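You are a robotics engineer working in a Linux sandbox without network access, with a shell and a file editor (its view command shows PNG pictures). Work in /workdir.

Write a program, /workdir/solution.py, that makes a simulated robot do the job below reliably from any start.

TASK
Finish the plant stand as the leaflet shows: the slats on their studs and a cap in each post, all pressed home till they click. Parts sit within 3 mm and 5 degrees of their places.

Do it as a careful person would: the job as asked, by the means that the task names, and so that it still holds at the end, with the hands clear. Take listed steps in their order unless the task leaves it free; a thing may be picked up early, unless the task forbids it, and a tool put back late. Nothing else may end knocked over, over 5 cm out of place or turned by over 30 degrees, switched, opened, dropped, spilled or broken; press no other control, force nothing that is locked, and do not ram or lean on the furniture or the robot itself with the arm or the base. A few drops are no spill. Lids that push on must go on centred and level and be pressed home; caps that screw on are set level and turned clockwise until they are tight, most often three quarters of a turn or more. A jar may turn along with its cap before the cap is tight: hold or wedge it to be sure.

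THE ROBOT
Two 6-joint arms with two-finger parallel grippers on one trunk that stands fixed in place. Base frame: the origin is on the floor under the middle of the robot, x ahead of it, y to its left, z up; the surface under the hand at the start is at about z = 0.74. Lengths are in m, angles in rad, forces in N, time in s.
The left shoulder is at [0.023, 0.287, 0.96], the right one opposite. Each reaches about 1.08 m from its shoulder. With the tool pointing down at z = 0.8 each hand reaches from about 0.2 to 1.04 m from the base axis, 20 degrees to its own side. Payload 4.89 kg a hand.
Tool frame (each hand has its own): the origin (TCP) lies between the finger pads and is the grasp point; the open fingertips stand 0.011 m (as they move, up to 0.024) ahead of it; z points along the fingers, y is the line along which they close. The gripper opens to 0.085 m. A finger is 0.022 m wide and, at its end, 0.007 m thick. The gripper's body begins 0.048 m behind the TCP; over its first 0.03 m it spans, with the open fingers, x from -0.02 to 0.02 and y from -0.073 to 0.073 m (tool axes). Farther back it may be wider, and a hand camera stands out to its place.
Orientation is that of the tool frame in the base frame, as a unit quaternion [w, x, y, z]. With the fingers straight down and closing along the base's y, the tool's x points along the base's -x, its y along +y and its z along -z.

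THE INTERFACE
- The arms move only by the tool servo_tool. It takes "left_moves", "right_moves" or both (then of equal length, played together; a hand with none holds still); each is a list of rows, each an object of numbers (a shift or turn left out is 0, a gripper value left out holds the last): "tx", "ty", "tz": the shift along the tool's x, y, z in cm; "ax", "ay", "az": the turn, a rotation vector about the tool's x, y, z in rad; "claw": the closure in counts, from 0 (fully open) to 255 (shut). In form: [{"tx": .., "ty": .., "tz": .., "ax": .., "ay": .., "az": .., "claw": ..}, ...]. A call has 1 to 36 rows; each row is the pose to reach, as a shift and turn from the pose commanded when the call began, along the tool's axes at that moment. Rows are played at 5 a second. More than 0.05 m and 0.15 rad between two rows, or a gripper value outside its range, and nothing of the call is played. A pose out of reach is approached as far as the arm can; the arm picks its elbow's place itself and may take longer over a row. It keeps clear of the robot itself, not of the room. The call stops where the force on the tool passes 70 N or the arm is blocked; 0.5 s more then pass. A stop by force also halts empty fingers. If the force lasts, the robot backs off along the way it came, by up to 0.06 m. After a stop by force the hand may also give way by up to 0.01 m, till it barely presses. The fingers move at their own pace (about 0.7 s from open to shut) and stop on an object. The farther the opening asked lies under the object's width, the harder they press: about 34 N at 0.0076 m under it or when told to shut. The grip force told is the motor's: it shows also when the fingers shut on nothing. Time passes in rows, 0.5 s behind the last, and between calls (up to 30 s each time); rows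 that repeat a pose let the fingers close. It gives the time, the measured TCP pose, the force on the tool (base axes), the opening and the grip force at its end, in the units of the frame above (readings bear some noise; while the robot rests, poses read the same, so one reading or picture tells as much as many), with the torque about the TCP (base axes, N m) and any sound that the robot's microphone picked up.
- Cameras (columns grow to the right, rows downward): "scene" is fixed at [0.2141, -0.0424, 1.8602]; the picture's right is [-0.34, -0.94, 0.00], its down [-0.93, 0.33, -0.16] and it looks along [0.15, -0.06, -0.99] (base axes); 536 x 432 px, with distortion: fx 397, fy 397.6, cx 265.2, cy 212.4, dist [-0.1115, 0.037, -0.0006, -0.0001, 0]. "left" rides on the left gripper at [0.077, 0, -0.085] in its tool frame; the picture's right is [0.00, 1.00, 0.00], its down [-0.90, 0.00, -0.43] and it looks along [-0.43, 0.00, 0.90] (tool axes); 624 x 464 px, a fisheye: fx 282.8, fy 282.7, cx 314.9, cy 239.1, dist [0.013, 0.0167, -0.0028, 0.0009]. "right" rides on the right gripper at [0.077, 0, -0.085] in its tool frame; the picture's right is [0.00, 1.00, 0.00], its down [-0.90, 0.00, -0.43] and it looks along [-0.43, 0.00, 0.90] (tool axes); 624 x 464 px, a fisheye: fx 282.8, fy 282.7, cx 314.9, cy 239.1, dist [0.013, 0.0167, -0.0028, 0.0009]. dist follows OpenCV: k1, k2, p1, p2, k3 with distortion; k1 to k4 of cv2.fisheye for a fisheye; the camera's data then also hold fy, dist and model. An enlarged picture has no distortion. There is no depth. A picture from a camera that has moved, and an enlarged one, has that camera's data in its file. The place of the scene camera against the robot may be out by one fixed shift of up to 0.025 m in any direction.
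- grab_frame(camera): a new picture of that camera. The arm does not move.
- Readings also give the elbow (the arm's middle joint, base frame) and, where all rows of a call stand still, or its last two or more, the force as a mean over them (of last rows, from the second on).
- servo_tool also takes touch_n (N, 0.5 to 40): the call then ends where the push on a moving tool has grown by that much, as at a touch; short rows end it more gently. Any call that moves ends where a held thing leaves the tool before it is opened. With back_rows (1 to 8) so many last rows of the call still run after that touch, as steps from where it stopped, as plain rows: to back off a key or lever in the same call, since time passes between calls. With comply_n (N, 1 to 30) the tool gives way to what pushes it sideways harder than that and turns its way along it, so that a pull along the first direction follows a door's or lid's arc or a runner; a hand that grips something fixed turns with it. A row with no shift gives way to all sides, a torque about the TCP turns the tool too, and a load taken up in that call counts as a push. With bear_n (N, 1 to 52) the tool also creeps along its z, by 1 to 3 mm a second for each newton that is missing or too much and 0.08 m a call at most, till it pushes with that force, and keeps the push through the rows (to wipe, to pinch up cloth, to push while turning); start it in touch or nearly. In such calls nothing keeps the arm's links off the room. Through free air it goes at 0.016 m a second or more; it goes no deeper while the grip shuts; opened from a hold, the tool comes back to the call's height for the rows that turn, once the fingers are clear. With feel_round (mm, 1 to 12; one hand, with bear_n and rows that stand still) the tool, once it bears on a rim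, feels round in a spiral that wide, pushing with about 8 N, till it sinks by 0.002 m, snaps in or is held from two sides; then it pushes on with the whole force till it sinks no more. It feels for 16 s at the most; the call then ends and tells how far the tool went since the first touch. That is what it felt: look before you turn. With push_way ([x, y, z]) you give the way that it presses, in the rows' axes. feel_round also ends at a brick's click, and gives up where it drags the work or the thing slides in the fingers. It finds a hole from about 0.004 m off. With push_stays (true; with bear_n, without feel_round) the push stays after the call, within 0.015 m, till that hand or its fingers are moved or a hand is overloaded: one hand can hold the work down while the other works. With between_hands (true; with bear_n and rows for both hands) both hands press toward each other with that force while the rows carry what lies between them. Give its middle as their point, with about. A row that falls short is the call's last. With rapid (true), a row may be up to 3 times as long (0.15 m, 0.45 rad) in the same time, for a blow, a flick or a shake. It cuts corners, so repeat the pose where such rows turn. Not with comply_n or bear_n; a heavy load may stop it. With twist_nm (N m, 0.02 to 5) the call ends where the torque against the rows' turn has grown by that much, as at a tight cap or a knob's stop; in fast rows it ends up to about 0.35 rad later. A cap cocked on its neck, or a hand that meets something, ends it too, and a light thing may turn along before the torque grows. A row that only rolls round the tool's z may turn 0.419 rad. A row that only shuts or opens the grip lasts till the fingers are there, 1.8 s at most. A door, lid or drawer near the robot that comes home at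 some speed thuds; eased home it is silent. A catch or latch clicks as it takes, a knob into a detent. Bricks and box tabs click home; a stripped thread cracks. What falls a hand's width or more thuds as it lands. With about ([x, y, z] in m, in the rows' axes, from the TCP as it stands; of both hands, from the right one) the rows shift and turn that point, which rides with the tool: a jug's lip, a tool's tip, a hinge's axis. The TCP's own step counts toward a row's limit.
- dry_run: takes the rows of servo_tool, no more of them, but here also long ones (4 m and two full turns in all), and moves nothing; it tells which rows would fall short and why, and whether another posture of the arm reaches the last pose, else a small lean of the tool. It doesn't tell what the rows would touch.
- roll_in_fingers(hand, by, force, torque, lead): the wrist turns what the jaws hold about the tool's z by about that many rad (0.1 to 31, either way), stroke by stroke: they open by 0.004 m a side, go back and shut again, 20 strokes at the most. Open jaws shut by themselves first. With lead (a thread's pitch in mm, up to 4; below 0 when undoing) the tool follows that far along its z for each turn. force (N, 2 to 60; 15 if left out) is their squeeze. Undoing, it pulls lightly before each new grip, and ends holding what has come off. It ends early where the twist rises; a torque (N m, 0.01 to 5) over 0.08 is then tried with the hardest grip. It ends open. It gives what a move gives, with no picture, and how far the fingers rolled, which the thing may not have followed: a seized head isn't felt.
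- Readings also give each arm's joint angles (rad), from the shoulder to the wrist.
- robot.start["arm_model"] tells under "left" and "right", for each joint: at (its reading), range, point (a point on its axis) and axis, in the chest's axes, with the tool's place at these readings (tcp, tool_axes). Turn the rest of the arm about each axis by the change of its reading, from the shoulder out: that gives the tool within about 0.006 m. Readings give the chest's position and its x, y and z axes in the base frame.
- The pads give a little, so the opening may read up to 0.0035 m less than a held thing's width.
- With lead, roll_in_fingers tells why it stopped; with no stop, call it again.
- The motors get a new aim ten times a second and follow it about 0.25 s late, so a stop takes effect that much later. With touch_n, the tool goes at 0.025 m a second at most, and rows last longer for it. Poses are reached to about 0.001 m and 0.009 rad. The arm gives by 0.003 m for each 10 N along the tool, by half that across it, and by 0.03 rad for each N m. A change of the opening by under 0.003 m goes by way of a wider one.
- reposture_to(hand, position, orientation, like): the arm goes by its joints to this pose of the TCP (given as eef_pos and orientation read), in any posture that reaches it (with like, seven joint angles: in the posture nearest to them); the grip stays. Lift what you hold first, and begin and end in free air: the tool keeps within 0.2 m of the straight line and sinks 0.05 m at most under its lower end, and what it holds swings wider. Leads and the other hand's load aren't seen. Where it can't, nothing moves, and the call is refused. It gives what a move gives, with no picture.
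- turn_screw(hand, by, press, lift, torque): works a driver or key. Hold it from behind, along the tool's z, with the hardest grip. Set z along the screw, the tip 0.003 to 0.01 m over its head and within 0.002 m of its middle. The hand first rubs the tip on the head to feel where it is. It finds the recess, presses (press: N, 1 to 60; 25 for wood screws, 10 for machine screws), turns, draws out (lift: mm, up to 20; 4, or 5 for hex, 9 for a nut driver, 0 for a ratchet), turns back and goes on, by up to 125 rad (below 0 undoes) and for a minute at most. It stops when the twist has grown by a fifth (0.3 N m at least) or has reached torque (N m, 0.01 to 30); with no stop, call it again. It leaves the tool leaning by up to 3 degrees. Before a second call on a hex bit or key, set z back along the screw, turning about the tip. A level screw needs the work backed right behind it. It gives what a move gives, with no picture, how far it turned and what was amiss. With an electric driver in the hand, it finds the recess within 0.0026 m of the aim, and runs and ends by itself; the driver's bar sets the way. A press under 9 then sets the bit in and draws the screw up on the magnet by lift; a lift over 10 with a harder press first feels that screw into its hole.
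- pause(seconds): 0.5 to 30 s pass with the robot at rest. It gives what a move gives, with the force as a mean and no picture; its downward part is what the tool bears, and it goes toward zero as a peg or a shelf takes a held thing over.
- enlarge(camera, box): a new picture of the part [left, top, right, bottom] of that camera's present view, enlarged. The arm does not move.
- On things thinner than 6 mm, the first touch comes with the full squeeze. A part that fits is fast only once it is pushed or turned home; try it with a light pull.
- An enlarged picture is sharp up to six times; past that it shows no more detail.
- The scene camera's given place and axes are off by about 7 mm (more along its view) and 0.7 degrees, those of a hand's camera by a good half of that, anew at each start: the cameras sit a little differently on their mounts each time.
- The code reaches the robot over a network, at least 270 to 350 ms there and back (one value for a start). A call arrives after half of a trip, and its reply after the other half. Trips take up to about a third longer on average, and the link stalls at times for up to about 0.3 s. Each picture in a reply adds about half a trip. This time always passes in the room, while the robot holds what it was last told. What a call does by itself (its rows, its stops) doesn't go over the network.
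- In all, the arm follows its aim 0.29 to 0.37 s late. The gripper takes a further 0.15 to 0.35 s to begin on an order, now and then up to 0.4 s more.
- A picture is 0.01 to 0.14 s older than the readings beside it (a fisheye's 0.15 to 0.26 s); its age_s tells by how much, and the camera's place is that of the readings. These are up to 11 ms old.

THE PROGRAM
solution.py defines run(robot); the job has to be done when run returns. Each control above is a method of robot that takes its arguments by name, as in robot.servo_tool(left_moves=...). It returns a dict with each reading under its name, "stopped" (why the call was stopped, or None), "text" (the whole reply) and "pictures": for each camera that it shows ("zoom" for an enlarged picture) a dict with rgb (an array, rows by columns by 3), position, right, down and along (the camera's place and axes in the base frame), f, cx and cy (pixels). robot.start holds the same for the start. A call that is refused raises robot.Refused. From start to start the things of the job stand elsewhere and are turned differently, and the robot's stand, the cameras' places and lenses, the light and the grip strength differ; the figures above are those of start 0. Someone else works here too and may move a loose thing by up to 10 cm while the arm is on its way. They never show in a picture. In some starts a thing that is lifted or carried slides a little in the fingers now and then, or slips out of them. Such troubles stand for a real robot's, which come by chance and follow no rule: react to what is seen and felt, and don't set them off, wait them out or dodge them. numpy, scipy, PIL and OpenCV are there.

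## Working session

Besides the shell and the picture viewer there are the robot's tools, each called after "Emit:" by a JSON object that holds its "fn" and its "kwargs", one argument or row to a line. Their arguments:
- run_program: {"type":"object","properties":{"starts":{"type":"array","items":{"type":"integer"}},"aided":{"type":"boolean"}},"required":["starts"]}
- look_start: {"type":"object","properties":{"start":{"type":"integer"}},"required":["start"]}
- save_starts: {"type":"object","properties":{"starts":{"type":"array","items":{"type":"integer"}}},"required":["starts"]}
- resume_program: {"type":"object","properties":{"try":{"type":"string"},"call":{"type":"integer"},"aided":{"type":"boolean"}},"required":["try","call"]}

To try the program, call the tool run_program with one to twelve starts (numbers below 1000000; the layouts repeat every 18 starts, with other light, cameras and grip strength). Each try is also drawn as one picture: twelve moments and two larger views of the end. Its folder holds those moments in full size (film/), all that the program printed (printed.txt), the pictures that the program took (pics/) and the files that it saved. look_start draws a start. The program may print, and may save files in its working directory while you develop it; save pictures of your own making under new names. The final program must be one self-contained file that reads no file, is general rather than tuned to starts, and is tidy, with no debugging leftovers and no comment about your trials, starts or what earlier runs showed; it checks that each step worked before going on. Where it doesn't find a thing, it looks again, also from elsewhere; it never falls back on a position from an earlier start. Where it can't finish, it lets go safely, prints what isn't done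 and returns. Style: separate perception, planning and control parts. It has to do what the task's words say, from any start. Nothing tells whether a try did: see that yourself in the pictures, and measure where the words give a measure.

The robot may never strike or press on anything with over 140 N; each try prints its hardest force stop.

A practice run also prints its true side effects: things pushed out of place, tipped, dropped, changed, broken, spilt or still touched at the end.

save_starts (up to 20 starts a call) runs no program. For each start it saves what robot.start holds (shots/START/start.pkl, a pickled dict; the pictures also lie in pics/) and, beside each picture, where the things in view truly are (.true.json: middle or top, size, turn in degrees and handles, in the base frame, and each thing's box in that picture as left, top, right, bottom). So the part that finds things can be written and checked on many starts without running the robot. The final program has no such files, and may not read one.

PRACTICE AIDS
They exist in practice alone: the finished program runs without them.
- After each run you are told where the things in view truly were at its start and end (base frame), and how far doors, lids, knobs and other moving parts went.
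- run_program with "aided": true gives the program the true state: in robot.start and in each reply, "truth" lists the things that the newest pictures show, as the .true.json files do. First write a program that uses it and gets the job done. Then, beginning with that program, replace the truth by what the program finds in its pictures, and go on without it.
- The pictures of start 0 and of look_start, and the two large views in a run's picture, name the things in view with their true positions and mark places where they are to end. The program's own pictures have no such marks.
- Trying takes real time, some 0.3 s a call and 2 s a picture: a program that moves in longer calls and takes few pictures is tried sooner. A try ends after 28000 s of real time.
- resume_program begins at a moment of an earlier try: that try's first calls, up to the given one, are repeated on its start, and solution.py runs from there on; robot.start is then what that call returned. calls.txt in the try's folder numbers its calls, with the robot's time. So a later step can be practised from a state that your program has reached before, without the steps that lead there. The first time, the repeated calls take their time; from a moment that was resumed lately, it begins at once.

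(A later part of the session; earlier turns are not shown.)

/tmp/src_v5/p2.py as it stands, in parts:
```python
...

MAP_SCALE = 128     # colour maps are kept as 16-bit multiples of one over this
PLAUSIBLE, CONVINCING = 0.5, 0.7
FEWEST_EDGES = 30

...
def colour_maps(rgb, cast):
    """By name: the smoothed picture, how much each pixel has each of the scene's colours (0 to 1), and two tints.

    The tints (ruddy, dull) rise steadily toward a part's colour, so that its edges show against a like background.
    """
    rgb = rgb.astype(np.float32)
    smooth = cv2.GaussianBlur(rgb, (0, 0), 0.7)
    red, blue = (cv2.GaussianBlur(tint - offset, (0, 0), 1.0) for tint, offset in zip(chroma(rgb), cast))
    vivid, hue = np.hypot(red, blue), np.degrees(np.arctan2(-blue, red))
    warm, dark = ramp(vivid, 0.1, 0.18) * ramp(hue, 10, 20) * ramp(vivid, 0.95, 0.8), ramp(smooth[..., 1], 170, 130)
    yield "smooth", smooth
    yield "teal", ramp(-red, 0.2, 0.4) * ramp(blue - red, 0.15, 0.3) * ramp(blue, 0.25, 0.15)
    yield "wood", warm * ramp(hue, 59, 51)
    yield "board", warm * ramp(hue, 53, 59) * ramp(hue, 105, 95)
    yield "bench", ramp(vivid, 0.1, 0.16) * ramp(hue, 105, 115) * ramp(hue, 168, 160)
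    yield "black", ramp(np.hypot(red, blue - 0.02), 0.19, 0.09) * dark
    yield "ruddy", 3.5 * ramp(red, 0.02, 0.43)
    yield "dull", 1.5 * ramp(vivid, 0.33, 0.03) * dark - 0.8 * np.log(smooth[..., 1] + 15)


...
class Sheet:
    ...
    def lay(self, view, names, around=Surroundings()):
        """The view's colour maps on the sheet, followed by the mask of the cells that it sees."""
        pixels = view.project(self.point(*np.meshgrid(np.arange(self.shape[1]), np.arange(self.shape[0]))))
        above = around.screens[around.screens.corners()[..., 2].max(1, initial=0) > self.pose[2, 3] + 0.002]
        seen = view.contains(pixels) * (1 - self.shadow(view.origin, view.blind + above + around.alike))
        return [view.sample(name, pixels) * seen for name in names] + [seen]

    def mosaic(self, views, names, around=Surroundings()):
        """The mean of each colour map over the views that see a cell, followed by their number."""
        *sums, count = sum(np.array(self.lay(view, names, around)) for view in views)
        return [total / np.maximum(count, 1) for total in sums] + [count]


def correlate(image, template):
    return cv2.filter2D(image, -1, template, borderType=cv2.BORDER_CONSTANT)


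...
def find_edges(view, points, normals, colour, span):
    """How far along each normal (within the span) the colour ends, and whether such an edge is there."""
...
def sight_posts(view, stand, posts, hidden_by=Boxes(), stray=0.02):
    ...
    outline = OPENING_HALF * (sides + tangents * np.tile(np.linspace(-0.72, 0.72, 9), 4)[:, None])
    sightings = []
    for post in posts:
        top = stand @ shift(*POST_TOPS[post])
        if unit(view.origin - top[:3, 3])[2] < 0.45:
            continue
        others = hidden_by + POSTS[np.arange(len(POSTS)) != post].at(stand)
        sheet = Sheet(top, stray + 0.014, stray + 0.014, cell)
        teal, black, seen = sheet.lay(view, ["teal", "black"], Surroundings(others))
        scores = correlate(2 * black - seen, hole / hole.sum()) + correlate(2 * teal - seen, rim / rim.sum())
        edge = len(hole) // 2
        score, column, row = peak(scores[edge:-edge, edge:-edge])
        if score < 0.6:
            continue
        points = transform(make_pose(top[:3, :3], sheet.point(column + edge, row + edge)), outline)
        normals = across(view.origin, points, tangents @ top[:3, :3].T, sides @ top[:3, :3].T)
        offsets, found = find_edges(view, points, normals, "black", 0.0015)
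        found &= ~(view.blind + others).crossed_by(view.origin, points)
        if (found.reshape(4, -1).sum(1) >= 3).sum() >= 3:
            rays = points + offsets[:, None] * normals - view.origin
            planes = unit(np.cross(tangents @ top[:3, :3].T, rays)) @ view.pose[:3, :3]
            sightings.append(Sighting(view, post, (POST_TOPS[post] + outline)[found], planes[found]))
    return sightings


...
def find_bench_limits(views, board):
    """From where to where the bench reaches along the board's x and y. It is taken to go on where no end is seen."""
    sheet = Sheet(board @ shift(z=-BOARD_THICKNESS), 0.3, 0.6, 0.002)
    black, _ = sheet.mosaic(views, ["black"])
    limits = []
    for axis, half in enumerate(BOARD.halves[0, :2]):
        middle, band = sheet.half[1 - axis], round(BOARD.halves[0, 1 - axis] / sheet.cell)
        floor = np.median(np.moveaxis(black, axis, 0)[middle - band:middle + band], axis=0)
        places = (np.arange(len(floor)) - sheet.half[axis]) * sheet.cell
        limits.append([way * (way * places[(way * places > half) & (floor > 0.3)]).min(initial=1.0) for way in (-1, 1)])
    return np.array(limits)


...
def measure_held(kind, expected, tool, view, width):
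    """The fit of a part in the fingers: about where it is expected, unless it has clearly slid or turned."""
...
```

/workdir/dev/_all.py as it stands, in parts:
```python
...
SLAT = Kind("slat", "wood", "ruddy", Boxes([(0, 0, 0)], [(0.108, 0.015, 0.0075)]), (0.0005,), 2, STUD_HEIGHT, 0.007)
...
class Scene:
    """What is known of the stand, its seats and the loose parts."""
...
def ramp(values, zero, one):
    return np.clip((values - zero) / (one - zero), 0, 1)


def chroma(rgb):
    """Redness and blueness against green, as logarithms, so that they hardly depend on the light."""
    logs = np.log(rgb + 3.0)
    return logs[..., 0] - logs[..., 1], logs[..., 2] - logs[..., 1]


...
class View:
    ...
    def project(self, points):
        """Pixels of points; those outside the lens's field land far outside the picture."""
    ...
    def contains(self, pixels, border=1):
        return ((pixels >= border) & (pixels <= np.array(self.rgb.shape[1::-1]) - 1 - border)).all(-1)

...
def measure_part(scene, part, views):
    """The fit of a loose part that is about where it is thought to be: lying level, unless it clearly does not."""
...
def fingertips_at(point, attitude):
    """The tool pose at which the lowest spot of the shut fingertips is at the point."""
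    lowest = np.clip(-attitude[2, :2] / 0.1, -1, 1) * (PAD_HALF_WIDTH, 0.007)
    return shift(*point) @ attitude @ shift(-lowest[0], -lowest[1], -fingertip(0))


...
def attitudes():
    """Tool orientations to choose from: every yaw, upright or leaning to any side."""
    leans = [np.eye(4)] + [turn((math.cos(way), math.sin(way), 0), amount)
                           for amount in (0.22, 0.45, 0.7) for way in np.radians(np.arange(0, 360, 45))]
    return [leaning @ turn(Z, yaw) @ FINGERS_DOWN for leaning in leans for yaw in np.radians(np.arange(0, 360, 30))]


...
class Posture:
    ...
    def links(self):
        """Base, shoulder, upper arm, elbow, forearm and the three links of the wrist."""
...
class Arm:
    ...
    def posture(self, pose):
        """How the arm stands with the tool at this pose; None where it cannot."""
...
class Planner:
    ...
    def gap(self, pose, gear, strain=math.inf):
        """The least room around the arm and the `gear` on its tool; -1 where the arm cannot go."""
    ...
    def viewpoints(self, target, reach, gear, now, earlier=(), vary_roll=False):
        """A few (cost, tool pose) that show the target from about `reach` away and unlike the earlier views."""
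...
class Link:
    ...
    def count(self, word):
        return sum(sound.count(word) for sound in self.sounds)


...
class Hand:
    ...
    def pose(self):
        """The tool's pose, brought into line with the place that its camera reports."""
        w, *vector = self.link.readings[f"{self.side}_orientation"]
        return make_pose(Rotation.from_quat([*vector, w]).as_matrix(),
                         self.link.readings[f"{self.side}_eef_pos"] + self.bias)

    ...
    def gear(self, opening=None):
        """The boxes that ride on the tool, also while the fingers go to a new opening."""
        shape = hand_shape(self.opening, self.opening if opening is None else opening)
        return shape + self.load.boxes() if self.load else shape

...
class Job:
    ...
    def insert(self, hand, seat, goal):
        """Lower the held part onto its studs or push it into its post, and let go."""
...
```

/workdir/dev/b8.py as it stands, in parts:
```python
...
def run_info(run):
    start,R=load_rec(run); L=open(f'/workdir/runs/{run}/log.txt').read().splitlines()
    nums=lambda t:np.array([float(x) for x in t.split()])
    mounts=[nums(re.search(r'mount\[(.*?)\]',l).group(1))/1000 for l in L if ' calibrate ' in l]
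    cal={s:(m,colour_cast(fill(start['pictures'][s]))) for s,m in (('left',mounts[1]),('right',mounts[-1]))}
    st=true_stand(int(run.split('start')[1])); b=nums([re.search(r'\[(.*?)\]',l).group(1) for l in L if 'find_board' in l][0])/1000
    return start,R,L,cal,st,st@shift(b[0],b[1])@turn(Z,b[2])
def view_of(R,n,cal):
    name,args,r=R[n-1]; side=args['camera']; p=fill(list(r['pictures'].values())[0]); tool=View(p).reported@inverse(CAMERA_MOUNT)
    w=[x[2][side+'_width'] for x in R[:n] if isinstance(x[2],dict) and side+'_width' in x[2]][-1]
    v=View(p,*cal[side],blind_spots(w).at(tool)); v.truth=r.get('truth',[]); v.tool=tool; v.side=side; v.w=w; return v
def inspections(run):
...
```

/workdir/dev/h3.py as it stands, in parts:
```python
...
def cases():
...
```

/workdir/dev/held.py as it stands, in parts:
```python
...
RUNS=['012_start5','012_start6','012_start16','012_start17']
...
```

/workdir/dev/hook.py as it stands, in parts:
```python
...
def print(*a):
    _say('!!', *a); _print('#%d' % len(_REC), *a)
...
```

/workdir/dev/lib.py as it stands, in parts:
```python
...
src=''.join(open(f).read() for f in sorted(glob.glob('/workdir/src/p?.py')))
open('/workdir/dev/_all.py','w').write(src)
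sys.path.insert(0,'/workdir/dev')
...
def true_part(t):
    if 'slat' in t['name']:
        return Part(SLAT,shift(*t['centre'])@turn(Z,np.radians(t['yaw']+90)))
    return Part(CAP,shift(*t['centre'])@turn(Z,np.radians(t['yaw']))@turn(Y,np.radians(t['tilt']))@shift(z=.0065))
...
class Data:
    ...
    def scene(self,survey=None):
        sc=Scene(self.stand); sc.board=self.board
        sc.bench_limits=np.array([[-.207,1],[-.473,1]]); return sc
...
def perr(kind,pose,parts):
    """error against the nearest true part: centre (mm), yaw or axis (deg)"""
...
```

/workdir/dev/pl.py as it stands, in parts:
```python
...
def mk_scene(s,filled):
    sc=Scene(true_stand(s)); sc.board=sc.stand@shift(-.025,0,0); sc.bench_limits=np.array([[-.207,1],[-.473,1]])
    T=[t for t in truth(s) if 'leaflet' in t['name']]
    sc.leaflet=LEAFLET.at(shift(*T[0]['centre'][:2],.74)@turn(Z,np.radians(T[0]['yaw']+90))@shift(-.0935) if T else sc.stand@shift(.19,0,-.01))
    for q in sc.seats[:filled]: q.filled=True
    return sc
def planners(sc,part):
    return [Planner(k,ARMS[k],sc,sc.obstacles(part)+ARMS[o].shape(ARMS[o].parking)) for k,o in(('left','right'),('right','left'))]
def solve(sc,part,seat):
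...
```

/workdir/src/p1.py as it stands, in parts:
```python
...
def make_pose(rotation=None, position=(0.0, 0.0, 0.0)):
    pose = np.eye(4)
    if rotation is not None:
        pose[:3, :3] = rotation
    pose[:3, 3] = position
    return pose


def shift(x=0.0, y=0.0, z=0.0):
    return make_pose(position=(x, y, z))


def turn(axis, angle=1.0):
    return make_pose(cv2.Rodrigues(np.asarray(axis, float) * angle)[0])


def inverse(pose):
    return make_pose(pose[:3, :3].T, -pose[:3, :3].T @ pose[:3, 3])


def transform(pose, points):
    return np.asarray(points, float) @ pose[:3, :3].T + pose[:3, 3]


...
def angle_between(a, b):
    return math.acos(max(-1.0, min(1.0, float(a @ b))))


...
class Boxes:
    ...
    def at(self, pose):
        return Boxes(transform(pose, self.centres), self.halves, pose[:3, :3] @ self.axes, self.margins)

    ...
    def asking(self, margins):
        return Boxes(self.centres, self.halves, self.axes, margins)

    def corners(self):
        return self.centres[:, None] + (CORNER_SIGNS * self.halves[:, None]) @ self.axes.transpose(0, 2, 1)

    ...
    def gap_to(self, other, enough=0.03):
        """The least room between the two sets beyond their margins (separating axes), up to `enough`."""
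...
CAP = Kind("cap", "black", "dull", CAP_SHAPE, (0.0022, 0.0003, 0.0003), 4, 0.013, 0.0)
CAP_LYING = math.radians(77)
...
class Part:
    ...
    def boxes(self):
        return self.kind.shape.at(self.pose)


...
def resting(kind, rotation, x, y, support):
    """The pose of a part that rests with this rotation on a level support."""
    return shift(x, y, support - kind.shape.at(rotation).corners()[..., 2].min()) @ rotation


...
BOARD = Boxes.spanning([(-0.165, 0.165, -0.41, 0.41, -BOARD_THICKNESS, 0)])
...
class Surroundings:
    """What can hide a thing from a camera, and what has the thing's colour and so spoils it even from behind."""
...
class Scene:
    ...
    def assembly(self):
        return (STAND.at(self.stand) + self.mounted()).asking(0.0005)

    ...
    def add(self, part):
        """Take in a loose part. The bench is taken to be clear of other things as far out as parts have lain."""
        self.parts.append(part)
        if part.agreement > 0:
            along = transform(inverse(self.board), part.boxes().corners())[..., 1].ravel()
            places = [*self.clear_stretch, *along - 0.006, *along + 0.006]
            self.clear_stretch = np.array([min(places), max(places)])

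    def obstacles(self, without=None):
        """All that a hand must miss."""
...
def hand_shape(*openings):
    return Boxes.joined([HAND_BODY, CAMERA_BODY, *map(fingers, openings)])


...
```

```bash
cd /workdir; cat > dev/mc2.py <<'E'
from pl import *
# caps that have fallen off the stand, at random: can they be looked at and taken?
seed=int(sys.argv[1]); N=int(sys.argv[2]); rng=np.random.default_rng(seed); done=0
while done<N:
    s=int(rng.integers(18)); n=6+int(rng.integers(6)); sc=mk_scene(s,n)
    x,y=rng.uniform(.12,.32),rng.uniform(-.44,.48)
    if rng.random()<.4: x,y=rng.uniform(.12,.19),rng.uniform(-.2,.2)
    sup=0 if x<.135 and abs(y)<.405 else -.01
    part=Part(CAP,sc.stand@resting(CAP,turn(Z,rng.uniform(0,6.28))@turn(Y,rng.choice([0,np.pi,CAP_LYING])),x,y,sup),1)
    if part.boxes().at(shift(z=.002)).gap_to((sc.assembly()+sc.leaflet+BOARD.at(sc.board)).asking(0))<0: continue
    sc.add(part); done+=1; t=time.time(); loc=(transform(inverse(sc.stand),part.pose[:3,3])*1000).round(); tilt=np.degrees(angle_between(part.pose[:3,2],Z))
    V=[len(p.viewpoints(part.pose[:3,3],.19,hand_shape(.085),p.arm.parking)) for p in planners(sc,None)]
    r=solve(sc,part,sc.seats[n])
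    print(s,n,loc,part.pose[:2,3].round(2),'tilt%.0f'%tilt,V,r,'%.0fs'%(time.time()-t),flush=True)
E
(timeout 500 python3 dev/mc2.py 1 400 > /tmp/mc1.txt 2>&1 &) ; timeout 500 python3 dev/mc2.py 2 400 > /tmp/mc2.txt 2>&1; cat /tmp/mc1.txt /tmp/mc2.txt | wc -l; grep -h "drag\|push\|NONE\|Error\|\[0, 0\]" /tmp/mc1.txt /tmp/mc2.txt | sort -n
```

```text
105
1 10 [318. 228.   7.] [1.15 0.22] tilt0 [32, 0] NONE 7s
2 8 [ 315. -283.   -5.] [ 0.8  -0.31] tilt180 [34, 40] drag[ -0. -60.] l26 drag[-21.  21.] l0 drag[-21.  21.] l0 NONE 45s
3 7 [203. -14.  -5.] [ 0.81 -0.01] tilt180 [40, 40] drag[-21. -21.] l0 drag[ -0. -30.] l0 drag[ -0. -30.] l0 NONE 38s
3 7 [281. 449.   3.] [0.91 0.51] tilt77 [40, 0] push[ -0. -38.] l40 l stage lean41 [ 0.  0. 30.] sl0 21s
3 8 [ 123. -161.   13.] [ 0.75 -0.07] tilt77 [40, 40] NONE 13s
3 9 [133. -62.  13.] [0.76 0.03] tilt77 [40, 40] NONE 14s
5 11 [159. 111.  -5.] [0.66 0.08] tilt180 [40, 40] drag[ 21. -21.] l13 drag[ -0. -30.] l0 drag[ 0. 30.] l0 NONE 29s
5 6 [ 163. -144.    3.] [ 0.64 -0.15] tilt77 [40, 40] NONE 13s
5 8 [121. 131.  13.] [0.6  0.12] tilt77 [40, 40] NONE 15s
5 9 [ 170. -348.   -5.] [ 0.68 -0.36] tilt180 [40, 40] drag[30.  0.] l0 r stage lean60 [ 0.  0. 30.] sl6 15s
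6 8 [126. -91.  17.] [ 0.77 -0.27] tilt0 [40, 40] drag[30.  0.] l26 r seat lean24 [ 0.  0. 30.] sl0 19s
7 6 [251. 371.  -5.] [0.68 0.44] tilt180 [40, 40] drag[ 0. 30.] l0 l stage lean54 [ 0.  0. 30.] sl6 24s
8 9 [176.  46.  -5.] [0.71 0.13] tilt180 [40, 40] drag[ 0. 30.] l0 drag[ 0. 30.] l0 drag[ 0. 30.] l0 NONE 45s
10 10 [164. 121.  -5.] [0.72 0.19] tilt180 [40, 40] drag[21. 21.] l0 drag[ 0. 30.] l0 drag[ 0. 30.] l0 NONE 34s
10 7 [ 131. -136.   17.] [ 0.66 -0.15] tilt0 [40, 40] NONE 16s
11 9 [157. 181.   7.] [ 0.96 -0.08] tilt0 [40, 40] NONE 10s
12 9 [123.  81.   4.] [0.65 0.14] tilt180 [40, 40] drag[30.  0.] l26 drag[21. 21.] l0 l stage lean42 [ 0.  0. 30.] sl0 48s
13 10 [ 162. -155.   -5.] [ 0.72 -0.25] tilt180 [40, 40] drag[ -0. -60.] l26 drag[ -0. -30.] l0 drag[30.  0.] l0 NONE 44s
13 6 [156.  45.   7.] [0.69 0.03] tilt0 [40, 40] NONE 17s
15 10 [ 128. -119.   13.] [ 1.01 -0.08] tilt77 [10, 33] NONE 7s
15 10 [229. 289.  -5.] [1.11 0.33] tilt180 [40, 0] NONE 3s
15 11 [163. 148.   7.] [1.04 0.19] tilt0 [40, 2] NONE 8s
15 7 [162.  91.   3.] [1.04 0.13] tilt77 [40, 12] NONE 8s
17 10 [173. -54.  -5.] [ 0.65 -0.13] tilt180 [40, 40] drag[ -0. -60.] l13 drag[ -0. -30.] l0 drag[ -0. -30.] l13 NONE 36s
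17 11 [131. -85.   4.] [0.66 0.01] tilt180 [40, 40] drag[30.  0.] l26 drag[21. 21.] l26 drag[ 0. 30.] l13 NONE 43s
17 11 [132. -89.   4.] [ 0.61 -0.05] tilt180 [40, 40] NONE 16s
17 8 [ 175. -192.   -5.] [ 0.68 -0.17] tilt180 [40, 40] drag[ 21. -21.] l0 r stage lean54 [ 0.  0. 30.] sl6 22s
```

```bash
cd /workdir; cat > /tmp/q.py <<'E'
import sys; sys.path.insert(0,'/workdir/dev')
from pl import *
def why(p,pose,gear):
    post=p.arm.posture(pose)
    if post is None or post.strain>1: return 'arm'
    B=gear.at(pose)+post.links()[3:]; best=(1,)
    for i in range(len(B)):
        for j in range(len(p.obstacles)):
            g=B[i:i+1].gap_to(p.obstacles[j:j+1])
            if g<best[0]: best=(g,i,j,(transform(inverse(p.scene.stand),p.obstacles.centres[j])*1000).round())
    return best
for s,n,x,y,sup in((13,6,.156,.045,-.01),(10,7,.131,-.136,0),(11,9,.157,.181,-.01)):
    sc=mk_scene(s,n); part=Part(CAP,sc.stand@resting(CAP,turn(Z,.3),x,y,sup),1); sc.add(part)
    print(s,'leaflet front',(transform(inverse(sc.stand),sc.leaflet.corners()[0][[0,2]])*1000).round())
    for p in planners(sc,part):
        top=part.pose[:3,3]+Z*.0045; R=[]
        for a in attitudes():
            pose=fingertips_at(top,make_pose(sc.stand[:3,:3])@a); R.append((p.gap(pose,hand_shape(0),1),pose))
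        R.sort(key=lambda r:-r[0])
        for g,pose in R[:3]: print('  ',p.side,round(g*1000,1),'z',(pose[:3,2]@sc.stand[:3,:3]).round(2),'x',(pose[:3,0]@sc.stand[:3,:3]).round(2),why(p,pose,hand_shape(0)))
    print(solve(sc,part,sc.seats[n]))
E
python3 /tmp/q.py
```

```text
13 leaflet front [[ 223. -310.  -10.]
 [ 164.  106.  -10.]]
   left 11.6 z [-0.15 -0.15 -0.98] x [-0.99  0.01  0.15] (0.011648262982530374, 2, 11, array([95.,  0., 74.]))
   left 9.0 z [ 0.   -0.43 -0.9 ] x [-1. -0. -0.] (0.008999999999999904, 6, 5, array([287., -89.,  -7.]))
   left 8.0 z [-0.22  0.   -0.98] x [-0.98 -0.    0.22] (0.007999999999999998, 4, 11, array([95.,  0., 74.]))
   right 11.6 z [-0.15 -0.15 -0.98] x [-0.99  0.01  0.15] (0.011648262982530374, 2, 11, array([95.,  0., 74.]))
   right 9.0 z [ 0.   -0.43 -0.9 ] x [-1. -0. -0.] (0.008999999999999904, 6, 5, array([287., -89.,  -7.]))
   right 8.0 z [-0.22  0.   -0.98] x [-0.98 -0.    0.22] (0.007999999999999998, 4, 11, array([95.,  0., 74.]))
NONE
10 leaflet front [[ 159. -171.  -10.]
 [ 239.  241.  -10.]]
   left 4.5 z [-0.46 -0.46 -0.76] x [-0.71 -0.34  0.62] (0.004481296191758865, 3, 6, array([325.,  10., 102.]))
   left -5.9 z [-0.31 -0.31 -0.9 ] x [-0.8  -0.43  0.42] (-0.0058528319922033865, 1, 18, array([ 95., -85., 115.]))
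   left -8.9 z [-0.22  0.   -0.98] x [-0.98 -0.    0.22] (-0.008856401168363259, 4, 26, array([   0., -132.,  133.]))
   right 4.5 z [-0.46 -0.46 -0.76] x [-0.71 -0.34  0.62] (0.004481296191758865, 3, 6, array([325.,  10., 102.]))
   right -1.5 z [-0.43 -0.   -0.9 ] x [-0.78  0.5   0.38] (-0.001467501311673192, 4, 27, array([  0., -85., 133.]))
   right -3.0 z [-0.43  0.   -0.9 ] x [-0.9  -0.    0.43] (-0.0029999999999999975, 4, 13, array([  95., -170.,   74.]))
NONE
11 leaflet front [[ 185. -169.  -10.]
 [ 170.  251.  -10.]]
   left -23.9 z [ 0.64 -0.   -0.76] x [0.38 0.87 0.32] (-0.023926336834368678, 0, 28, array([ 95., 170.,  92.]))
   left -27.0 z [ 0.64  0.   -0.76] x [-0. -1. -0.] (-0.027000000000000038, 0, 9, array([ 95., 170.,  43.]))
   left -27.0 z [ 0.64 -0.   -0.76] x [ 0.  1. -0.] (-0.027000000000000038, 0, 9, array([ 95., 170.,  43.]))
   right 8.9 z [ 0.    0.43 -0.9 ] x [-1. -0. -0.] (0.008921802832145794, 4, 28, array([ 95., 170.,  92.]))
   right -7.0 z [ 0.31  0.31 -0.9 ] x [ 0.95 -0.05  0.31] (-0.006998080833983409, 3, 28, array([ 95., 170.,  92.]))
   right -7.7 z [ 0.    0.43 -0.9 ] x [-0.87 -0.45 -0.22] (-0.007671273032842445, 4, 24, array([ 0., 85., 73.]))
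drag[  0. -60.] l26 r seat lean6 [ 0.  0. 30.] sl0
```

```bash
cd /workdir; cat dev/b8.py; cat dev/b6.py; cat dev/replay.py
```

```text
from lib import *
import re,_all
def run_info(run):
    start,R=load_rec(run); L=open(f'/workdir/runs/{run}/log.txt').read().splitlines()
    nums=lambda t:np.array([float(x) for x in t.split()])
    mounts=[nums(re.search(r'mount\[(.*?)\]',l).group(1))/1000 for l in L if ' calibrate ' in l]
    cal={s:(m,colour_cast(fill(start['pictures'][s]))) for s,m in (('left',mounts[1]),('right',mounts[-1]))}
    st=true_stand(int(run.split('start')[1])); b=nums([re.search(r'\[(.*?)\]',l).group(1) for l in L if 'find_board' in l][0])/1000
    return start,R,L,cal,st,st@shift(b[0],b[1])@turn(Z,b[2])
def view_of(R,n,cal):
    name,args,r=R[n-1]; side=args['camera']; p=fill(list(r['pictures'].values())[0]); tool=View(p).reported@inverse(CAMERA_MOUNT)
    w=[x[2][side+'_width'] for x in R[:n] if isinstance(x[2],dict) and side+'_width' in x[2]][-1]
    v=View(p,*cal[side],blind_spots(w).at(tool)); v.truth=r.get('truth',[]); v.tool=tool; v.side=side; v.w=w; return v
def inspections(run):
    start,R,L,cal,st,board=run_info(run); last=None
    for l in L:
        if ' measure_part ' in l and (last is None or last[0]!=l.split()[0]): last=(l.split()[0],l)
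        if ' plan_transfer ' not in l: continue
        n=int(l.split()[0][1:]); ns=[]
        for k in range(n,0,-1):
            name,a,r=R[k-1]
            if name=='grab_frame' or 'touch_n' in a or len(ns)==4: break
            if name=='enlarge': ns.append(k)
        V=[view_of(R,k,cal) for k in ns]
        kind=SLAT if 'slat' in l else CAP; p=np.array([float(x) for x in re.search(r'\[(.*?)\]',last[1]).group(1).split()])/1000
        T={tuple(t['centre']):t for v in V for t in v.truth if 'slat' in t['name'] or 'cap' in t['name']}
        t=min((t for t in T.values() if kind.name in t['name']),key=lambda t:np.linalg.norm(t['centre']-p))
        sc=Scene(st); sc.board=board; sc.bench_limits=np.array([[-.207,1],[-.473,1]])
        for s in sc.seats:
            if s.name in l: break
            s.filled=True
        sc.parts=[true_part(u) for u in T.values() if u is not t and u['centre'][2]<.8]
        yield n,sc,t,true_part(t),V
if __name__=='__main__':
  for run in sys.argv[1:]:
    for n,sc,t,part,V in (i for i in inspections(run) if os.environ.get('K','') in i[3].kind.name):
        ar=sc.surroundings(part.kind); near=shift(.001,-.001,0)@part.pose; pt=part.boxes().centres.mean(0)
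        f=measure_part(sc,Part(part.kind,near),V); _,d,tilt,yaw=perr(part.kind,f.pose,[part])
        extra=''
        if part.kind is CAP:
            a,b=measure_cap(V,pt,sc.supports(),ar),fit_cap(near,V,ar,True); extra='level %.2f/%.2f t%.0f askew %.2f/%.2f t%.0f'%(a.agreement,a.merit,np.degrees(angle_between(a.pose[:3,2],Z)),b.agreement,b.merit,np.degrees(angle_between(b.pose[:3,2],Z)))
        print(run[4:],n,part.kind.name,len(V),'truetilt',t['tilt'],'ag%.2f'%f.agreement,d.round(1),'tilt%.1f'%np.degrees(angle_between(f.pose[:3,2],Z)),'yaw%.1f'%yaw,extra)
from lib import *
# survey benchmark
for s in [int(a) for a in sys.argv[1:]] or STARTS:
    D=Data(s); V=D.views(0,D.marks[0][1]); sc=Scene(D.stand); sc.board=D.board; t=time.time()
    sc.bench_limits=find_bench_limits(V,sc.board)
    sc.leaflet=find_leaflet(V,sc)
    update_parts(sc,V,sc.board[:3,3],.3,.6)
    got=[perr(p.kind,p.pose,D.parts) for p in sc.parts]
    bad=[(p.kind.name,p.pose[:3,3].round(3),g[1].round(1),round(g[2]),round(g[3])) for p,g in zip(sc.parts,got) if np.abs(g[1]).max()>2 or abs(g[2])>35 or p.agreement==0]
    miss=[(p.kind.name,p.pose[:3,3].round(3),round(p.pose[2,2],1)) for p in D.parts if all(g[0] is not p or np.abs(g[1]).max()>15 for g in got)]
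    print(s,sc.bench_limits.ravel().round(3),len(sc.parts),'rms%.1f'%np.sqrt(np.median([g[1]@g[1] for g in got])),'%.0fs'%(time.time()-t))
    for b in bad: print('    bad',*b)
    for b in miss: print('    miss',*b)
from lib import load_rec, fill, np, sys, pickle
import types,copy,time
class Stop(BaseException): pass
class Replay:
    class Refused(Exception): pass
    def __init__(self,run,upto):
        self.start,self.R=load_rec(run); self.start['pictures']={k:fill(p) for k,p in self.start['pictures'].items()}; self.i=0; self.upto=upto
    def __getattr__(self,name):
        def f(**a):
            if self.i>=min(self.upto,len(self.R)): raise Stop()
            n,args,r=self.R[self.i]; self.i+=1
            assert n==name,(self.i,n,name)
            if isinstance(r,str): raise self.Refused(r)
            r=dict(r)
            if r.get('pictures'): r['pictures']={k:fill(p) for k,p in r['pictures'].items()}
            return r
        return f
def replay(run,upto,patch=None):
    """run the stored program on the recorded replies; gives (module, job)"""
    m=types.ModuleType('sol'); sys.modules['sol']=m
    exec(compile(open(f'/workdir/runs/{run}/solution.py').read(),'sol','exec'),m.__dict__)
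    if patch: patch(m)
    job=m.Job(Replay(run,upto))
    try: job.finish()
    except Stop: pass
    return m,job
```

```bash
cd /workdir; cat > dev/cc.py <<'E'
from b8 import *
# cache the cap inspections
out=[]
for run in sorted(os.listdir('/workdir/runs')):
    if run[:3] not in('012','013','014','016','017'): continue
    for n,sc,t,part,V in inspections(run):
        if part.kind is CAP and V: out.append((run,n,sc.stand,sc.board,[s.filled for s in sc.seats],[(p.kind.name,p.pose) for p in sc.parts],t,V))
    if run=='017_start11':
        start,R,L,cal,st,board=run_info(run)
        for ns in((664,667),(667,671),(664,667,671,674),(384,387,389,391)):
            V=[view_of(R,k,cal) for k in ns]; t=min((t for v in V for t in v.truth if 'cap' in t['name']),key=lambda t:np.linalg.norm(np.array(t['centre'])-(.861,-.18,.75)))
            out.append(('groove',ns[0],st,board,[True]*5+[False]+[True]*5+[False],[],t,V))
out=[o for i,o in enumerate(out) if o[0]=='groove' or i%2==0]
pickle.dump(out,open('/tmp/caps.pkl','wb')); print(len(out))
for run,n,st,board,filled,parts,t,V in out[::3]:
    v=V[0]; c=np.array(t['centre'])+(0,0,.008); u=v.project(c).round().astype(int)
    if v.contains(u,5):
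        rgb=v.rgb[u[1]-3:u[1]+4,u[0]-3:u[0]+4].reshape(-1,3).mean(0); print(run,v.side,rgb.round(),(np.array(chroma(rgb))-v.cast).round(2),'p1',np.percentile(v.rgb[...,1],.5))
E
python3 dev/cc.py; ls -la /tmp/caps.pkl
```

```text
91
012_start16 left [61. 58. 61.] [ 0.02 -0.  ] p1 31.0
012_start16 right [49. 46. 47.] [0.01 0.01] p1 41.0
012_start17 left [38. 36. 37.] [0.01 0.07] p1 27.0
012_start5 left [59. 55. 55.] [0.03 0.02] p1 31.0
012_start5 right [56. 56. 56.] [ 0.01 -0.01] p1 34.0
012_start5 right [44. 43. 45.] [0.02 0.03] p1 39.0
012_start6 left [52. 54. 57.] [-0.02  0.03] p1 38.0
013_start1 right [48. 46. 46.] [-0.03  0.04] p1 34.0
013_start11 left [66. 65. 64.] [-0.03  0.03] p1 45.0
013_start11 left [76. 74. 73.] [-0.02  0.03] p1 39.0
013_start16 left [88. 86. 88.] [-0.01 -0.02] p1 40.0
013_start17 left [46. 44. 45.] [-0.02  0.06] p1 42.0
013_start17 right [53. 52. 53.] [-0.02  0.05] p1 32.0
014_start38 right [49. 49. 49.] [ 0.03 -0.01] p1 38.0
014_start38 right [44. 43. 45.] [0.02 0.01] p1 36.0
014_start44 right [59. 55. 55.] [-0.03  0.05] p1 42.0
014_start45 right [53. 52. 54.] [0.   0.03] p1 33.0
014_start51 right [48. 45. 46.] [0.01 0.02] p1 39.0
016_start54 right [61. 58. 58.] [-0.02  0.07] p1 37.0
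016_start66 right [39. 38. 39.] [-0.    0.05] p1 28.0
016_start67 right [37. 35. 37.] [0.02 0.03] p1 31.0
016_start68 left [53. 53. 56.] [-0.02  0.06] p1 32.0
017_start1 left [71. 71. 71.] [-0.01  0.01] p1 41.0
017_start1 left [66. 65. 65.] [-0.  0.] p1 34.0
017_start11 left [75. 73. 73.] [-0.02  0.03] p1 53.0
017_start11 right [48. 44. 44.] [-0.02  0.07] p1 42.0
groove right [55. 52. 52.] [-0.03  0.07] p1 36.0
017_start6 left [75. 79. 80.] [-0.02  0.  ] p1 29.0
017_start6 right [80. 77. 74.] [-0. -0.] p1 37.0
017_start6 right [74. 73. 72.] [-0.02  0.03] p1 40.0
017_start6 right [72. 71. 70.] [-0.02  0.03] p1 39.0
-rw-r--r-- 1 agent agent 274341704 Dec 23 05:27 /tmp/caps.pkl
```

```bash
cd /workdir; cat > dev/cb.py <<'E'
from lib import *
import _all
orig=_all.colour_maps
def variant(black,dull):
    def maps(rgb,cast):
        yield from ((k,v) for k,v in orig(rgb,cast) if k not in('black','dull'))
        rgb=rgb.astype(np.float32); smooth=cv2.GaussianBlur(rgb,(0,0),.7); g=smooth[...,1]
        red,blue=(cv2.GaussianBlur(t-o,(0,0),1.) for t,o in zip(chroma(rgb),cast)); vivid=np.hypot(red,blue); dark=ramp(g,170,130)
        E=dict(np=np,ramp=ramp,g=g,red=red,blue=blue,vivid=vivid,dark=dark,gain=g/np.maximum(g-22,12),off=np.hypot(red,blue-.03))
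        yield 'black',eval(black,E); yield 'dull',eval(dull,E)
    return maps
B0='ramp(np.hypot(red,blue-.02),.19,.09)*dark'; D0='1.5*ramp(vivid,.33,.03)*dark-.8*np.log(g+15)'
B1='ramp(off*gain,.26,.12)*dark'
VAR={'base':(B0,D0),
 'a':(B1,'2*ramp(off*gain,.42,.04)*dark-.6*np.log(g+15)'),
 'b':(B1,'1.5*ramp(off*gain,.42,.04)*dark+2*ramp(blue*gain,-.25,.25)*dark-.6*np.log(g+15)'),
 'c':(B1,'2.5*ramp(off*gain,.4,.02)*dark-.8*np.log(g+15)'),
 'd':('ramp(off*gain,.22,.1)*dark','3*ramp(off*gain,.42,.0)*dark-.6*np.log(g+15)'),
}
D=pickle.load(open('/tmp/caps.pkl','rb'))
for name in sys.argv[1:]:
    _all.colour_maps=variant(*VAR[name]); ag=[];er=[];bad=[];gr=[]
    for run,n,st,board,filled,parts,t,V in D:
        sc=Scene(st); sc.board=board; sc.bench_limits=np.array([[-.207,1],[-.473,1]]); sc.parts=[Part(CAP if k=='cap' else SLAT,p) for k,p in parts]
        for s,f in zip(sc.seats,filled): s.filled=f
        part=true_part(t); near=shift(.003,-.003,0)@part.pose@turn(Z,.5)@turn(X,.5)
        f=measure_part(sc,Part(CAP,near),V); _,d,tilt,yaw=perr(CAP,f.pose,[part])
        for v in V: v._maps=None
        if run=='groove': gr.append('%.2f/%.1f/%.0f'%(f.agreement,np.linalg.norm(d),tilt)); continue
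        ag.append(f.agreement); er.append(np.linalg.norm(d))
        if er[-1]>2.5 or abs(tilt)>8 or f.agreement<.7: bad.append('%s:%d %.2f/%.1f/%.0f'%(run,n,f.agreement,er[-1],tilt))
    print(name,'ag %.3f err %.2f'%(np.mean(ag),np.median(er)),'groove',gr,'bad',bad,flush=True)
E
(python3 dev/cb.py base b d > /tmp/o1.txt 2>&1 &); python3 dev/cb.py a c; sleep 100; cat /tmp/o1.txt
```

```text
base ag 0.829 err 0.65 groove ['0.32/4.1/77', '0.24/4.2/77', '0.24/3.9/77', '0.34/4.5/77'] bad ['012_start17:695 0.63/1.2/0', '012_start5:420 0.54/0.5/-0', '013_start16:353 0.54/0.6/0', '013_start16:409 0.69/1.4/0', '013_start17:313 0.55/0.6/0', '013_start17:397 0.70/0.6/-0', '013_start17:455 0.66/1.1/0', '014_start45:220 0.59/0.7/-0', '016_start54:301 0.66/0.8/0', '016_start66:388 0.50/1.2/0', '016_start67:326 0.66/0.2/0']Traceback (most recent call last):
  File "/workdir/dev/cb.py", line 1, in <module>
    from lib import *
  File "/workdir/dev/lib.py", line 6, in <module>
    np.set_printoptions(precision=4,suppress=True,linewidth=170)
    ^^
NameError: name 'np' is not defined
```

```bash
cd /workdir; python3 - <<'E'
s=open('dev/lib.py').read()
s=s.replace("open('/workdir/dev/_all.py','w').write(src)","if open('/workdir/dev/_all.py').read()!=src:\n    open(f'/tmp/_all{os.getpid()}.py','w').write(src); os.system(f'cp /tmp/_all{os.getpid()}.py /workdir/dev/_t{os.getpid()} && mv /workdir/dev/_t{os.getpid()} /workdir/dev/_all.py')")
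open('dev/lib.py','w').write(s)
E
python3 dev/cb.py a c; sleep 20; cat /tmp/o1.txt
```

```text
a ag 0.788 err 0.68 groove ['0.58/1.5/0', '0.54/1.7/0', '0.62/1.6/0', '0.57/1.9/0'] bad ['012_start16:311 0.66/0.4/0', '012_start17:509 0.65/0.3/0', '012_start17:629 0.69/0.4/0', '012_start5:420 0.66/0.6/-0', '012_start5:462 0.36/1.8/-0', '012_start6:399 0.67/0.8/0', '012_start6:461 0.67/1.2/0', '013_start16:302 0.47/1.7/-0', '013_start16:353 0.53/0.6/0', '013_start17:397 0.51/0.6/-0', '014_start45:220 0.63/0.7/-0', '014_start45:319 0.70/1.0/0', '016_start67:256 0.67/0.5/0', '017_start11:455 0.66/0.2/0']
c ag 0.805 err 0.68 groove ['0.68/1.5/0', '0.65/1.6/0', '0.67/1.6/0', '0.58/1.9/0'] bad ['012_start5:420 0.68/0.5/-0', '012_start5:462 0.41/1.8/-0', '012_start6:461 0.69/1.2/0', '013_start16:302 0.62/1.6/-0', '013_start16:353 0.56/0.6/0', '013_start17:397 0.55/0.6/-0', '014_start45:220 0.65/0.7/-0', '017_start11:455 0.68/0.2/0']
base ag 0.829 err 0.65 groove ['0.32/4.1/77', '0.24/4.2/77', '0.24/3.9/77', '0.34/4.5/77'] bad ['012_start17:695 0.63/1.2/0', '012_start5:420 0.54/0.5/-0', '013_start16:353 0.54/0.6/0', '013_start16:409 0.69/1.4/0', '013_start17:313 0.55/0.6/0', '013_start17:397 0.70/0.6/-0', '013_start17:455 0.66/1.1/0', '014_start45:220 0.59/0.7/-0', '016_start54:301 0.66/0.8/0', '016_start66:388 0.50/1.2/0', '016_start67:326 0.66/0.2/0']
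b ag 0.783 err 0.67 groove ['0.63/1.4/0', '0.59/1.6/0', '0.63/1.5/0', '0.59/1.9/0'] bad ['012_start16:311 0.65/0.4/0', '012_start17:509 0.67/0.3/0', '012_start5:420 0.66/0.6/-0', '012_start5:462 0.39/1.8/-0', '012_start6:399 0.67/0.8/0', '012_start6:461 0.67/1.2/0', '013_start16:302 0.49/1.7/-0', '013_start16:353 0.53/0.6/0', '013_start17:397 0.53/0.6/-0', '014_start45:220 0.64/0.7/-0', '014_start45:319 0.69/1.0/0', '016_start66:388 0.69/1.1/0', '017_start11:455 0.65/0.2/0']
d ag 0.793 err 0.68 groove ['0.72/1.6/0', '0.62/1.7/0', '0.73/1.6/0', '0.62/1.9/0'] bad ['012_start16:243 0.69/0.2/0', '012_start16:311 0.69/0.4/0', '012_start17:509 0.66/0.3/0', '012_start5:420 0.68/0.5/-0', '012_start5:462 0.40/1.8/-0', '012_start6:399 0.68/0.8/0', '012_start6:461 0.67/1.2/0', '013_start16:302 0.47/1.8/-0', '013_start16:353 0.55/0.6/0', '013_start17:397 0.52/0.6/-0', '014_start45:220 0.63/0.7/-0', '016_start67:256 0.68/0.5/0', '016_start67:326 0.70/0.3/0', '017_start11:455 0.65/0.2/0']
```

```bash
cd /workdir; python3 - <<'E'
s=open('dev/cb.py').read()
s=s.replace("off=np.hypot(red,blue-.03))","off=np.hypot(red,blue-.03)); E['green']=-(red+blue)/2*E['gain']")
s=s.replace("}\nD=",""" 'e':(B0+'*ramp(green,.13,.05)',D0+'+.6*ramp(green,.14,-.02)*dark'),
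 'f':(B0+'*ramp(green,.11,.04)',D0+'+1.0*ramp(green,.16,-.04)*dark'),
 'g':(B0+'*ramp(green,.11,.04)',D0+'+.8*ramp(-red*gain,.22,.02)*dark'),
 'h':(B0+'*ramp(-red*gain,.22,.1)',D0+'+1.2*ramp(-red*gain,.26,.02)*dark'),
}\nD=""")
open('dev/cb.py','w').write(s)
E
(python3 dev/cb.py e g > /tmp/o1.txt 2>&1 &); sleep 2; python3 dev/cb.py f h; sleep 10; cat /tmp/o1.txt
```

```text
f ag 0.851 err 0.67 groove ['0.59/1.4/0', '0.50/1.4/0', '0.58/1.5/0', '0.54/1.9/0'] bad ['013_start16:353 0.60/0.6/0', '014_start45:220 0.66/0.7/-0', '016_start66:388 0.63/1.2/0']
h ag 0.860 err 0.66 groove ['0.66/1.6/0', '0.58/1.6/0', '0.64/1.6/0', '0.55/1.9/0'] bad ['013_start16:353 0.63/0.6/0', '013_start17:313 0.69/0.7/-0', '014_start45:220 0.66/0.7/-0', '016_start66:388 0.65/1.2/0']
e ag 0.849 err 0.67 groove ['0.51/1.5/0', '0.47/1.6/0', '0.52/1.5/0', '0.52/1.9/0'] bad ['012_start5:420 0.68/0.6/-0', '013_start16:353 0.60/0.6/0', '013_start17:313 0.67/0.6/-0', '014_start45:220 0.66/0.7/-0', '016_start66:388 0.64/1.2/0']
g ag 0.858 err 0.66 groove ['0.62/1.6/0', '0.55/1.6/0', '0.60/1.6/0', '0.51/2.0/0'] bad ['012_start5:420 0.70/0.6/-0', '013_start16:353 0.62/0.6/0', '013_start17:313 0.67/0.7/-0', '014_start45:220 0.65/0.7/-0', '016_start66:388 0.65/1.2/0']
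```

```bash
cd /workdir; python3 - <<'E'
s=open('dev/cb.py').read()
s=s.replace("}\nD=",""" 'i':(B0,D0+'+1.2*ramp(-red*gain,.26,.02)*dark'),
 'j':(B0,D0+'+1.6*ramp(-red*gain,.3,.02)*dark'),
}\nD=""")
open('dev/cb.py','w').write(s)
E
(python3 dev/cb.py i > /tmp/o1.txt 2>&1 &); sleep 2; python3 dev/cb.py j; sleep 5; cat /tmp/o1.txt; ls dev/h*.py; sed -n 1,30p dev/h6.py
```

```text
j ag 0.862 err 0.66 groove ['0.59/10.0/180', '0.63/1.6/0', '0.59/10.1/180', '0.45/8.0/77'] bad ['013_start16:353 0.64/0.6/0', '013_start17:313 0.69/0.7/-0', '014_start45:220 0.68/0.7/-0', '016_start66:388 0.66/1.2/0']
i ag 0.861 err 0.66 groove ['0.54/10.0/180', '0.59/1.3/0', '0.58/10.1/180', '0.45/8.0/77'] bad ['013_start16:353 0.63/0.6/0', '013_start17:313 0.70/0.7/0', '014_start45:220 0.66/0.7/-0', '016_start66:388 0.65/1.2/0']
dev/h2.py
dev/h3.py
dev/h4.py
dev/h5.py
dev/h6.py
dev/h7.py
dev/h8.py
dev/held.py
dev/hook.py
from h3 import *
import held
held.RUNS[:]=['012_start5','012_start6','012_start16','012_start17','013_start1','013_start11','013_start16','014_start38','014_start44','014_start45','014_start51']
C=[c for c in cases() if c['kind'] is SLAT]
print(len(C))
k=int(sys.argv[1])
for off in [0,-70,40,-35,100,60][k::2]:
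    E=[]; t=time.time()
    for c in C[::1 if off==0 else 3]:
        tool=c['tool']; exp=c['true']@shift(x=off/1000)
        f=measure_held(SLAT,exp,tool,c['view'],c['w'])
        e=np.r_[(f.pose-c['true'])[:3,3]@tool[:3,:3]*1000,np.degrees(rotation_vector(f.pose[:3,:3]@c['true'][:3,:3].T)@tool[:3,:3])[1],f.agreement,f.ring_agreement,f.merit]; E.append(e)
        if abs(e[0])>3.5 or abs(e[2])>4: print('  ',c['run'],c['n'],e.round(2))
    E=np.array(E); print(off,len(E),'p90',np.percentile(np.abs(E[:,:4]),90,axis=0).round(2),'max',np.abs(E[:,:4]).max(0).round(1),'min',E[:,4:].min(0).round(2),'%.1fs each'%((time.time()-t)/len(E)),flush=True)
```

```bash
cd /workdir; cat > dev/h9.py <<'E'
from h3 import *
import held
held.RUNS[:]=['012_start5','012_start6','012_start16','013_start1','013_start11','013_start16','014_start38','014_start44','014_start45','014_start51','016_start66','016_start67','016_start68']
C=[c for c in cases() if c['kind'] is CAP]; E=[]
for c in C:
    tool=c['tool']; f=measure_held(CAP,shift(*tool[:3,0]*.001)@c['true'],tool,c['view'],c['w']); c['view']._maps=None
    E.append(np.r_[(f.pose-c['true'])[:3,3]@tool[:3,:3]*1000,f.agreement])
E=np.array(E); print(len(E),'mean',E.mean(0).round(2),'sd',E.std(0).round(2),'max',np.abs(E).max(0).round(2),'min ag',np.sort(E[:,3])[:5].round(2))
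E
python3 dev/h9.py; python3 dev/b6.py > /tmp/b6_old.txt; python3 - <<'E'
def sub(f,a,b,n=1):
    s=open(f).read(); assert s.count(a)==n,(f,a,s.count(a)); open(f,'w').write(s.replace(a,b))
f='src/p2.py'
sub(f,'''    vivid, hue = np.hypot(red, blue), np.degrees(np.arctan2(-blue, red))
    warm, dark = ramp(vivid, 0.1, 0.18) * ramp(hue, 10, 20) * ramp(vivid, 0.95, 0.8), ramp(smooth[..., 1], 170, 130)
''','''    level, vivid, hue = smooth[..., 1], np.hypot(red, blue), np.degrees(np.arctan2(-blue, red))
    warm, dark = ramp(vivid, 0.1, 0.18) * ramp(hue, 10, 20) * ramp(vivid, 0.95, 0.8), ramp(level, 170, 130)
    grey = ramp(np.hypot(red, blue - 0.02), 0.19, 0.09) * dark
    green = -red * level / np.maximum(level - BLACK_LEVEL, 12)
''')
sub(f,'''    yield "black", ramp(np.hypot(red, blue - 0.02), 0.19, 0.09) * dark
''','''    yield "grey", grey
    yield "black", grey * ramp(green, 0.22, 0.1)
''')
sub(f,'''1.5 * ramp(vivid, 0.33, 0.03) * dark - 0.8 * np.log(smooth[..., 1] + 15)''','''(1.5 * ramp(vivid, 0.33, 0.03) + 1.2 * ramp(green, 0.26, 0.02)) * dark - 0.8 * np.log(level + 15)''')
sub(f,'''MAP_SCALE = 128     # colour maps are kept as 16-bit multiples of one over this
''','''MAP_SCALE = 128     # colour maps are kept as 16-bit multiples of one over this
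BLACK_LEVEL = 22    # what a camera reads without light; it washes out the colours in deep shade
''')
sub(f,'''teal, black, seen = sheet.lay(view, ["teal", "black"], Surroundings(others))
        scores = correlate(2 * black - seen,''','''teal, grey, seen = sheet.lay(view, ["teal", "grey"], Surroundings(others))
        scores = correlate(2 * grey - seen,''')
sub(f,'find_edges(view, points, normals, "black", 0.0015)','find_edges(view, points, normals, "grey", 0.0015)')
sub(f,'''    black, _ = sheet.mosaic(views, ["black"])''','''    grey, _ = sheet.mosaic(views, ["grey"])''')
sub(f,'np.moveaxis(black, axis, 0)','np.moveaxis(grey, axis, 0)')
E
python3 dev/h9.py; python3 dev/b6.py > /tmp/b6_new.txt; cat /tmp/b6_old.txt; echo; cat /tmp/b6_new.txt
```

```text
82 mean [-0.34  0.1   0.08  0.82] sd [1.04 0.49 0.64 0.12] max [6.67 1.2  3.89 1.  ] min ag [0.35 0.47 0.48 0.48 0.52]
82 mean [-0.37  0.1   0.12  0.82] sd [1.08 0.49 0.72 0.12] max [6.81 1.2  3.9  1.  ] min ag [0.4  0.45 0.47 0.52 0.53]
2 [-0.208  1.    -0.47   1.   ] 12 rms1.0 15s
5 [-0.206  1.    -0.47   1.   ] 12 rms0.6 15s
9 [-0.208  1.    -0.472  1.   ] 12 rms0.6 14s
11 [-0.206  1.    -0.47   0.544] 12 rms1.3 17s
    bad cap [ 0.275 -0.233  0.757] [ 0.5  0.9 -1.5] -77 0
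17 [-0.206  1.    -0.47   0.544] 12 rms0.9 20s
    bad slat [ 0.49  -0.334  0.757] [ 0.1  1.  -0. ] 180 180
21 [-0.206  1.    -0.472  1.   ] 12 rms0.6 17s
24 [-0.206  1.    -0.47   0.542] 12 rms1.2 16s
26 [-0.206  1.    -0.468  1.   ] 12 rms0.9 17s
33 [-0.206  1.    -0.472  0.546] 12 rms0.7 18s

2 [-0.208  1.    -0.47   1.   ] 12 rms1.0 17s
5 [-0.206  1.    -0.47   1.   ] 12 rms0.6 19s
    bad cap [ 0.265 -0.172  0.757] [-1.3  0.7 -1.4] -77 0
9 [-0.208  1.    -0.472  1.   ] 12 rms0.6 17s
11 [-0.206  1.    -0.47   0.544] 12 rms1.3 19s
    bad cap [ 0.275 -0.233  0.757] [ 0.5  0.9 -1.5] -77 0
17 [-0.206  1.    -0.47   0.544] 12 rms1.0 23s
    bad slat [ 0.49  -0.334  0.757] [ 0.1  1.  -0. ] 180 180
    bad cap [0.26  0.171 0.753] [-1.2  2.1 -0.3] 0 0
21 [-0.206  1.    -0.472  1.   ] 12 rms0.6 18s
24 [-0.206  1.    -0.47   0.542] 12 rms1.2 18s
26 [-0.206  1.    -0.468  1.   ] 12 rms0.9 18s
33 [-0.206  1.    -0.472  0.546] 12 rms0.7 21s
```

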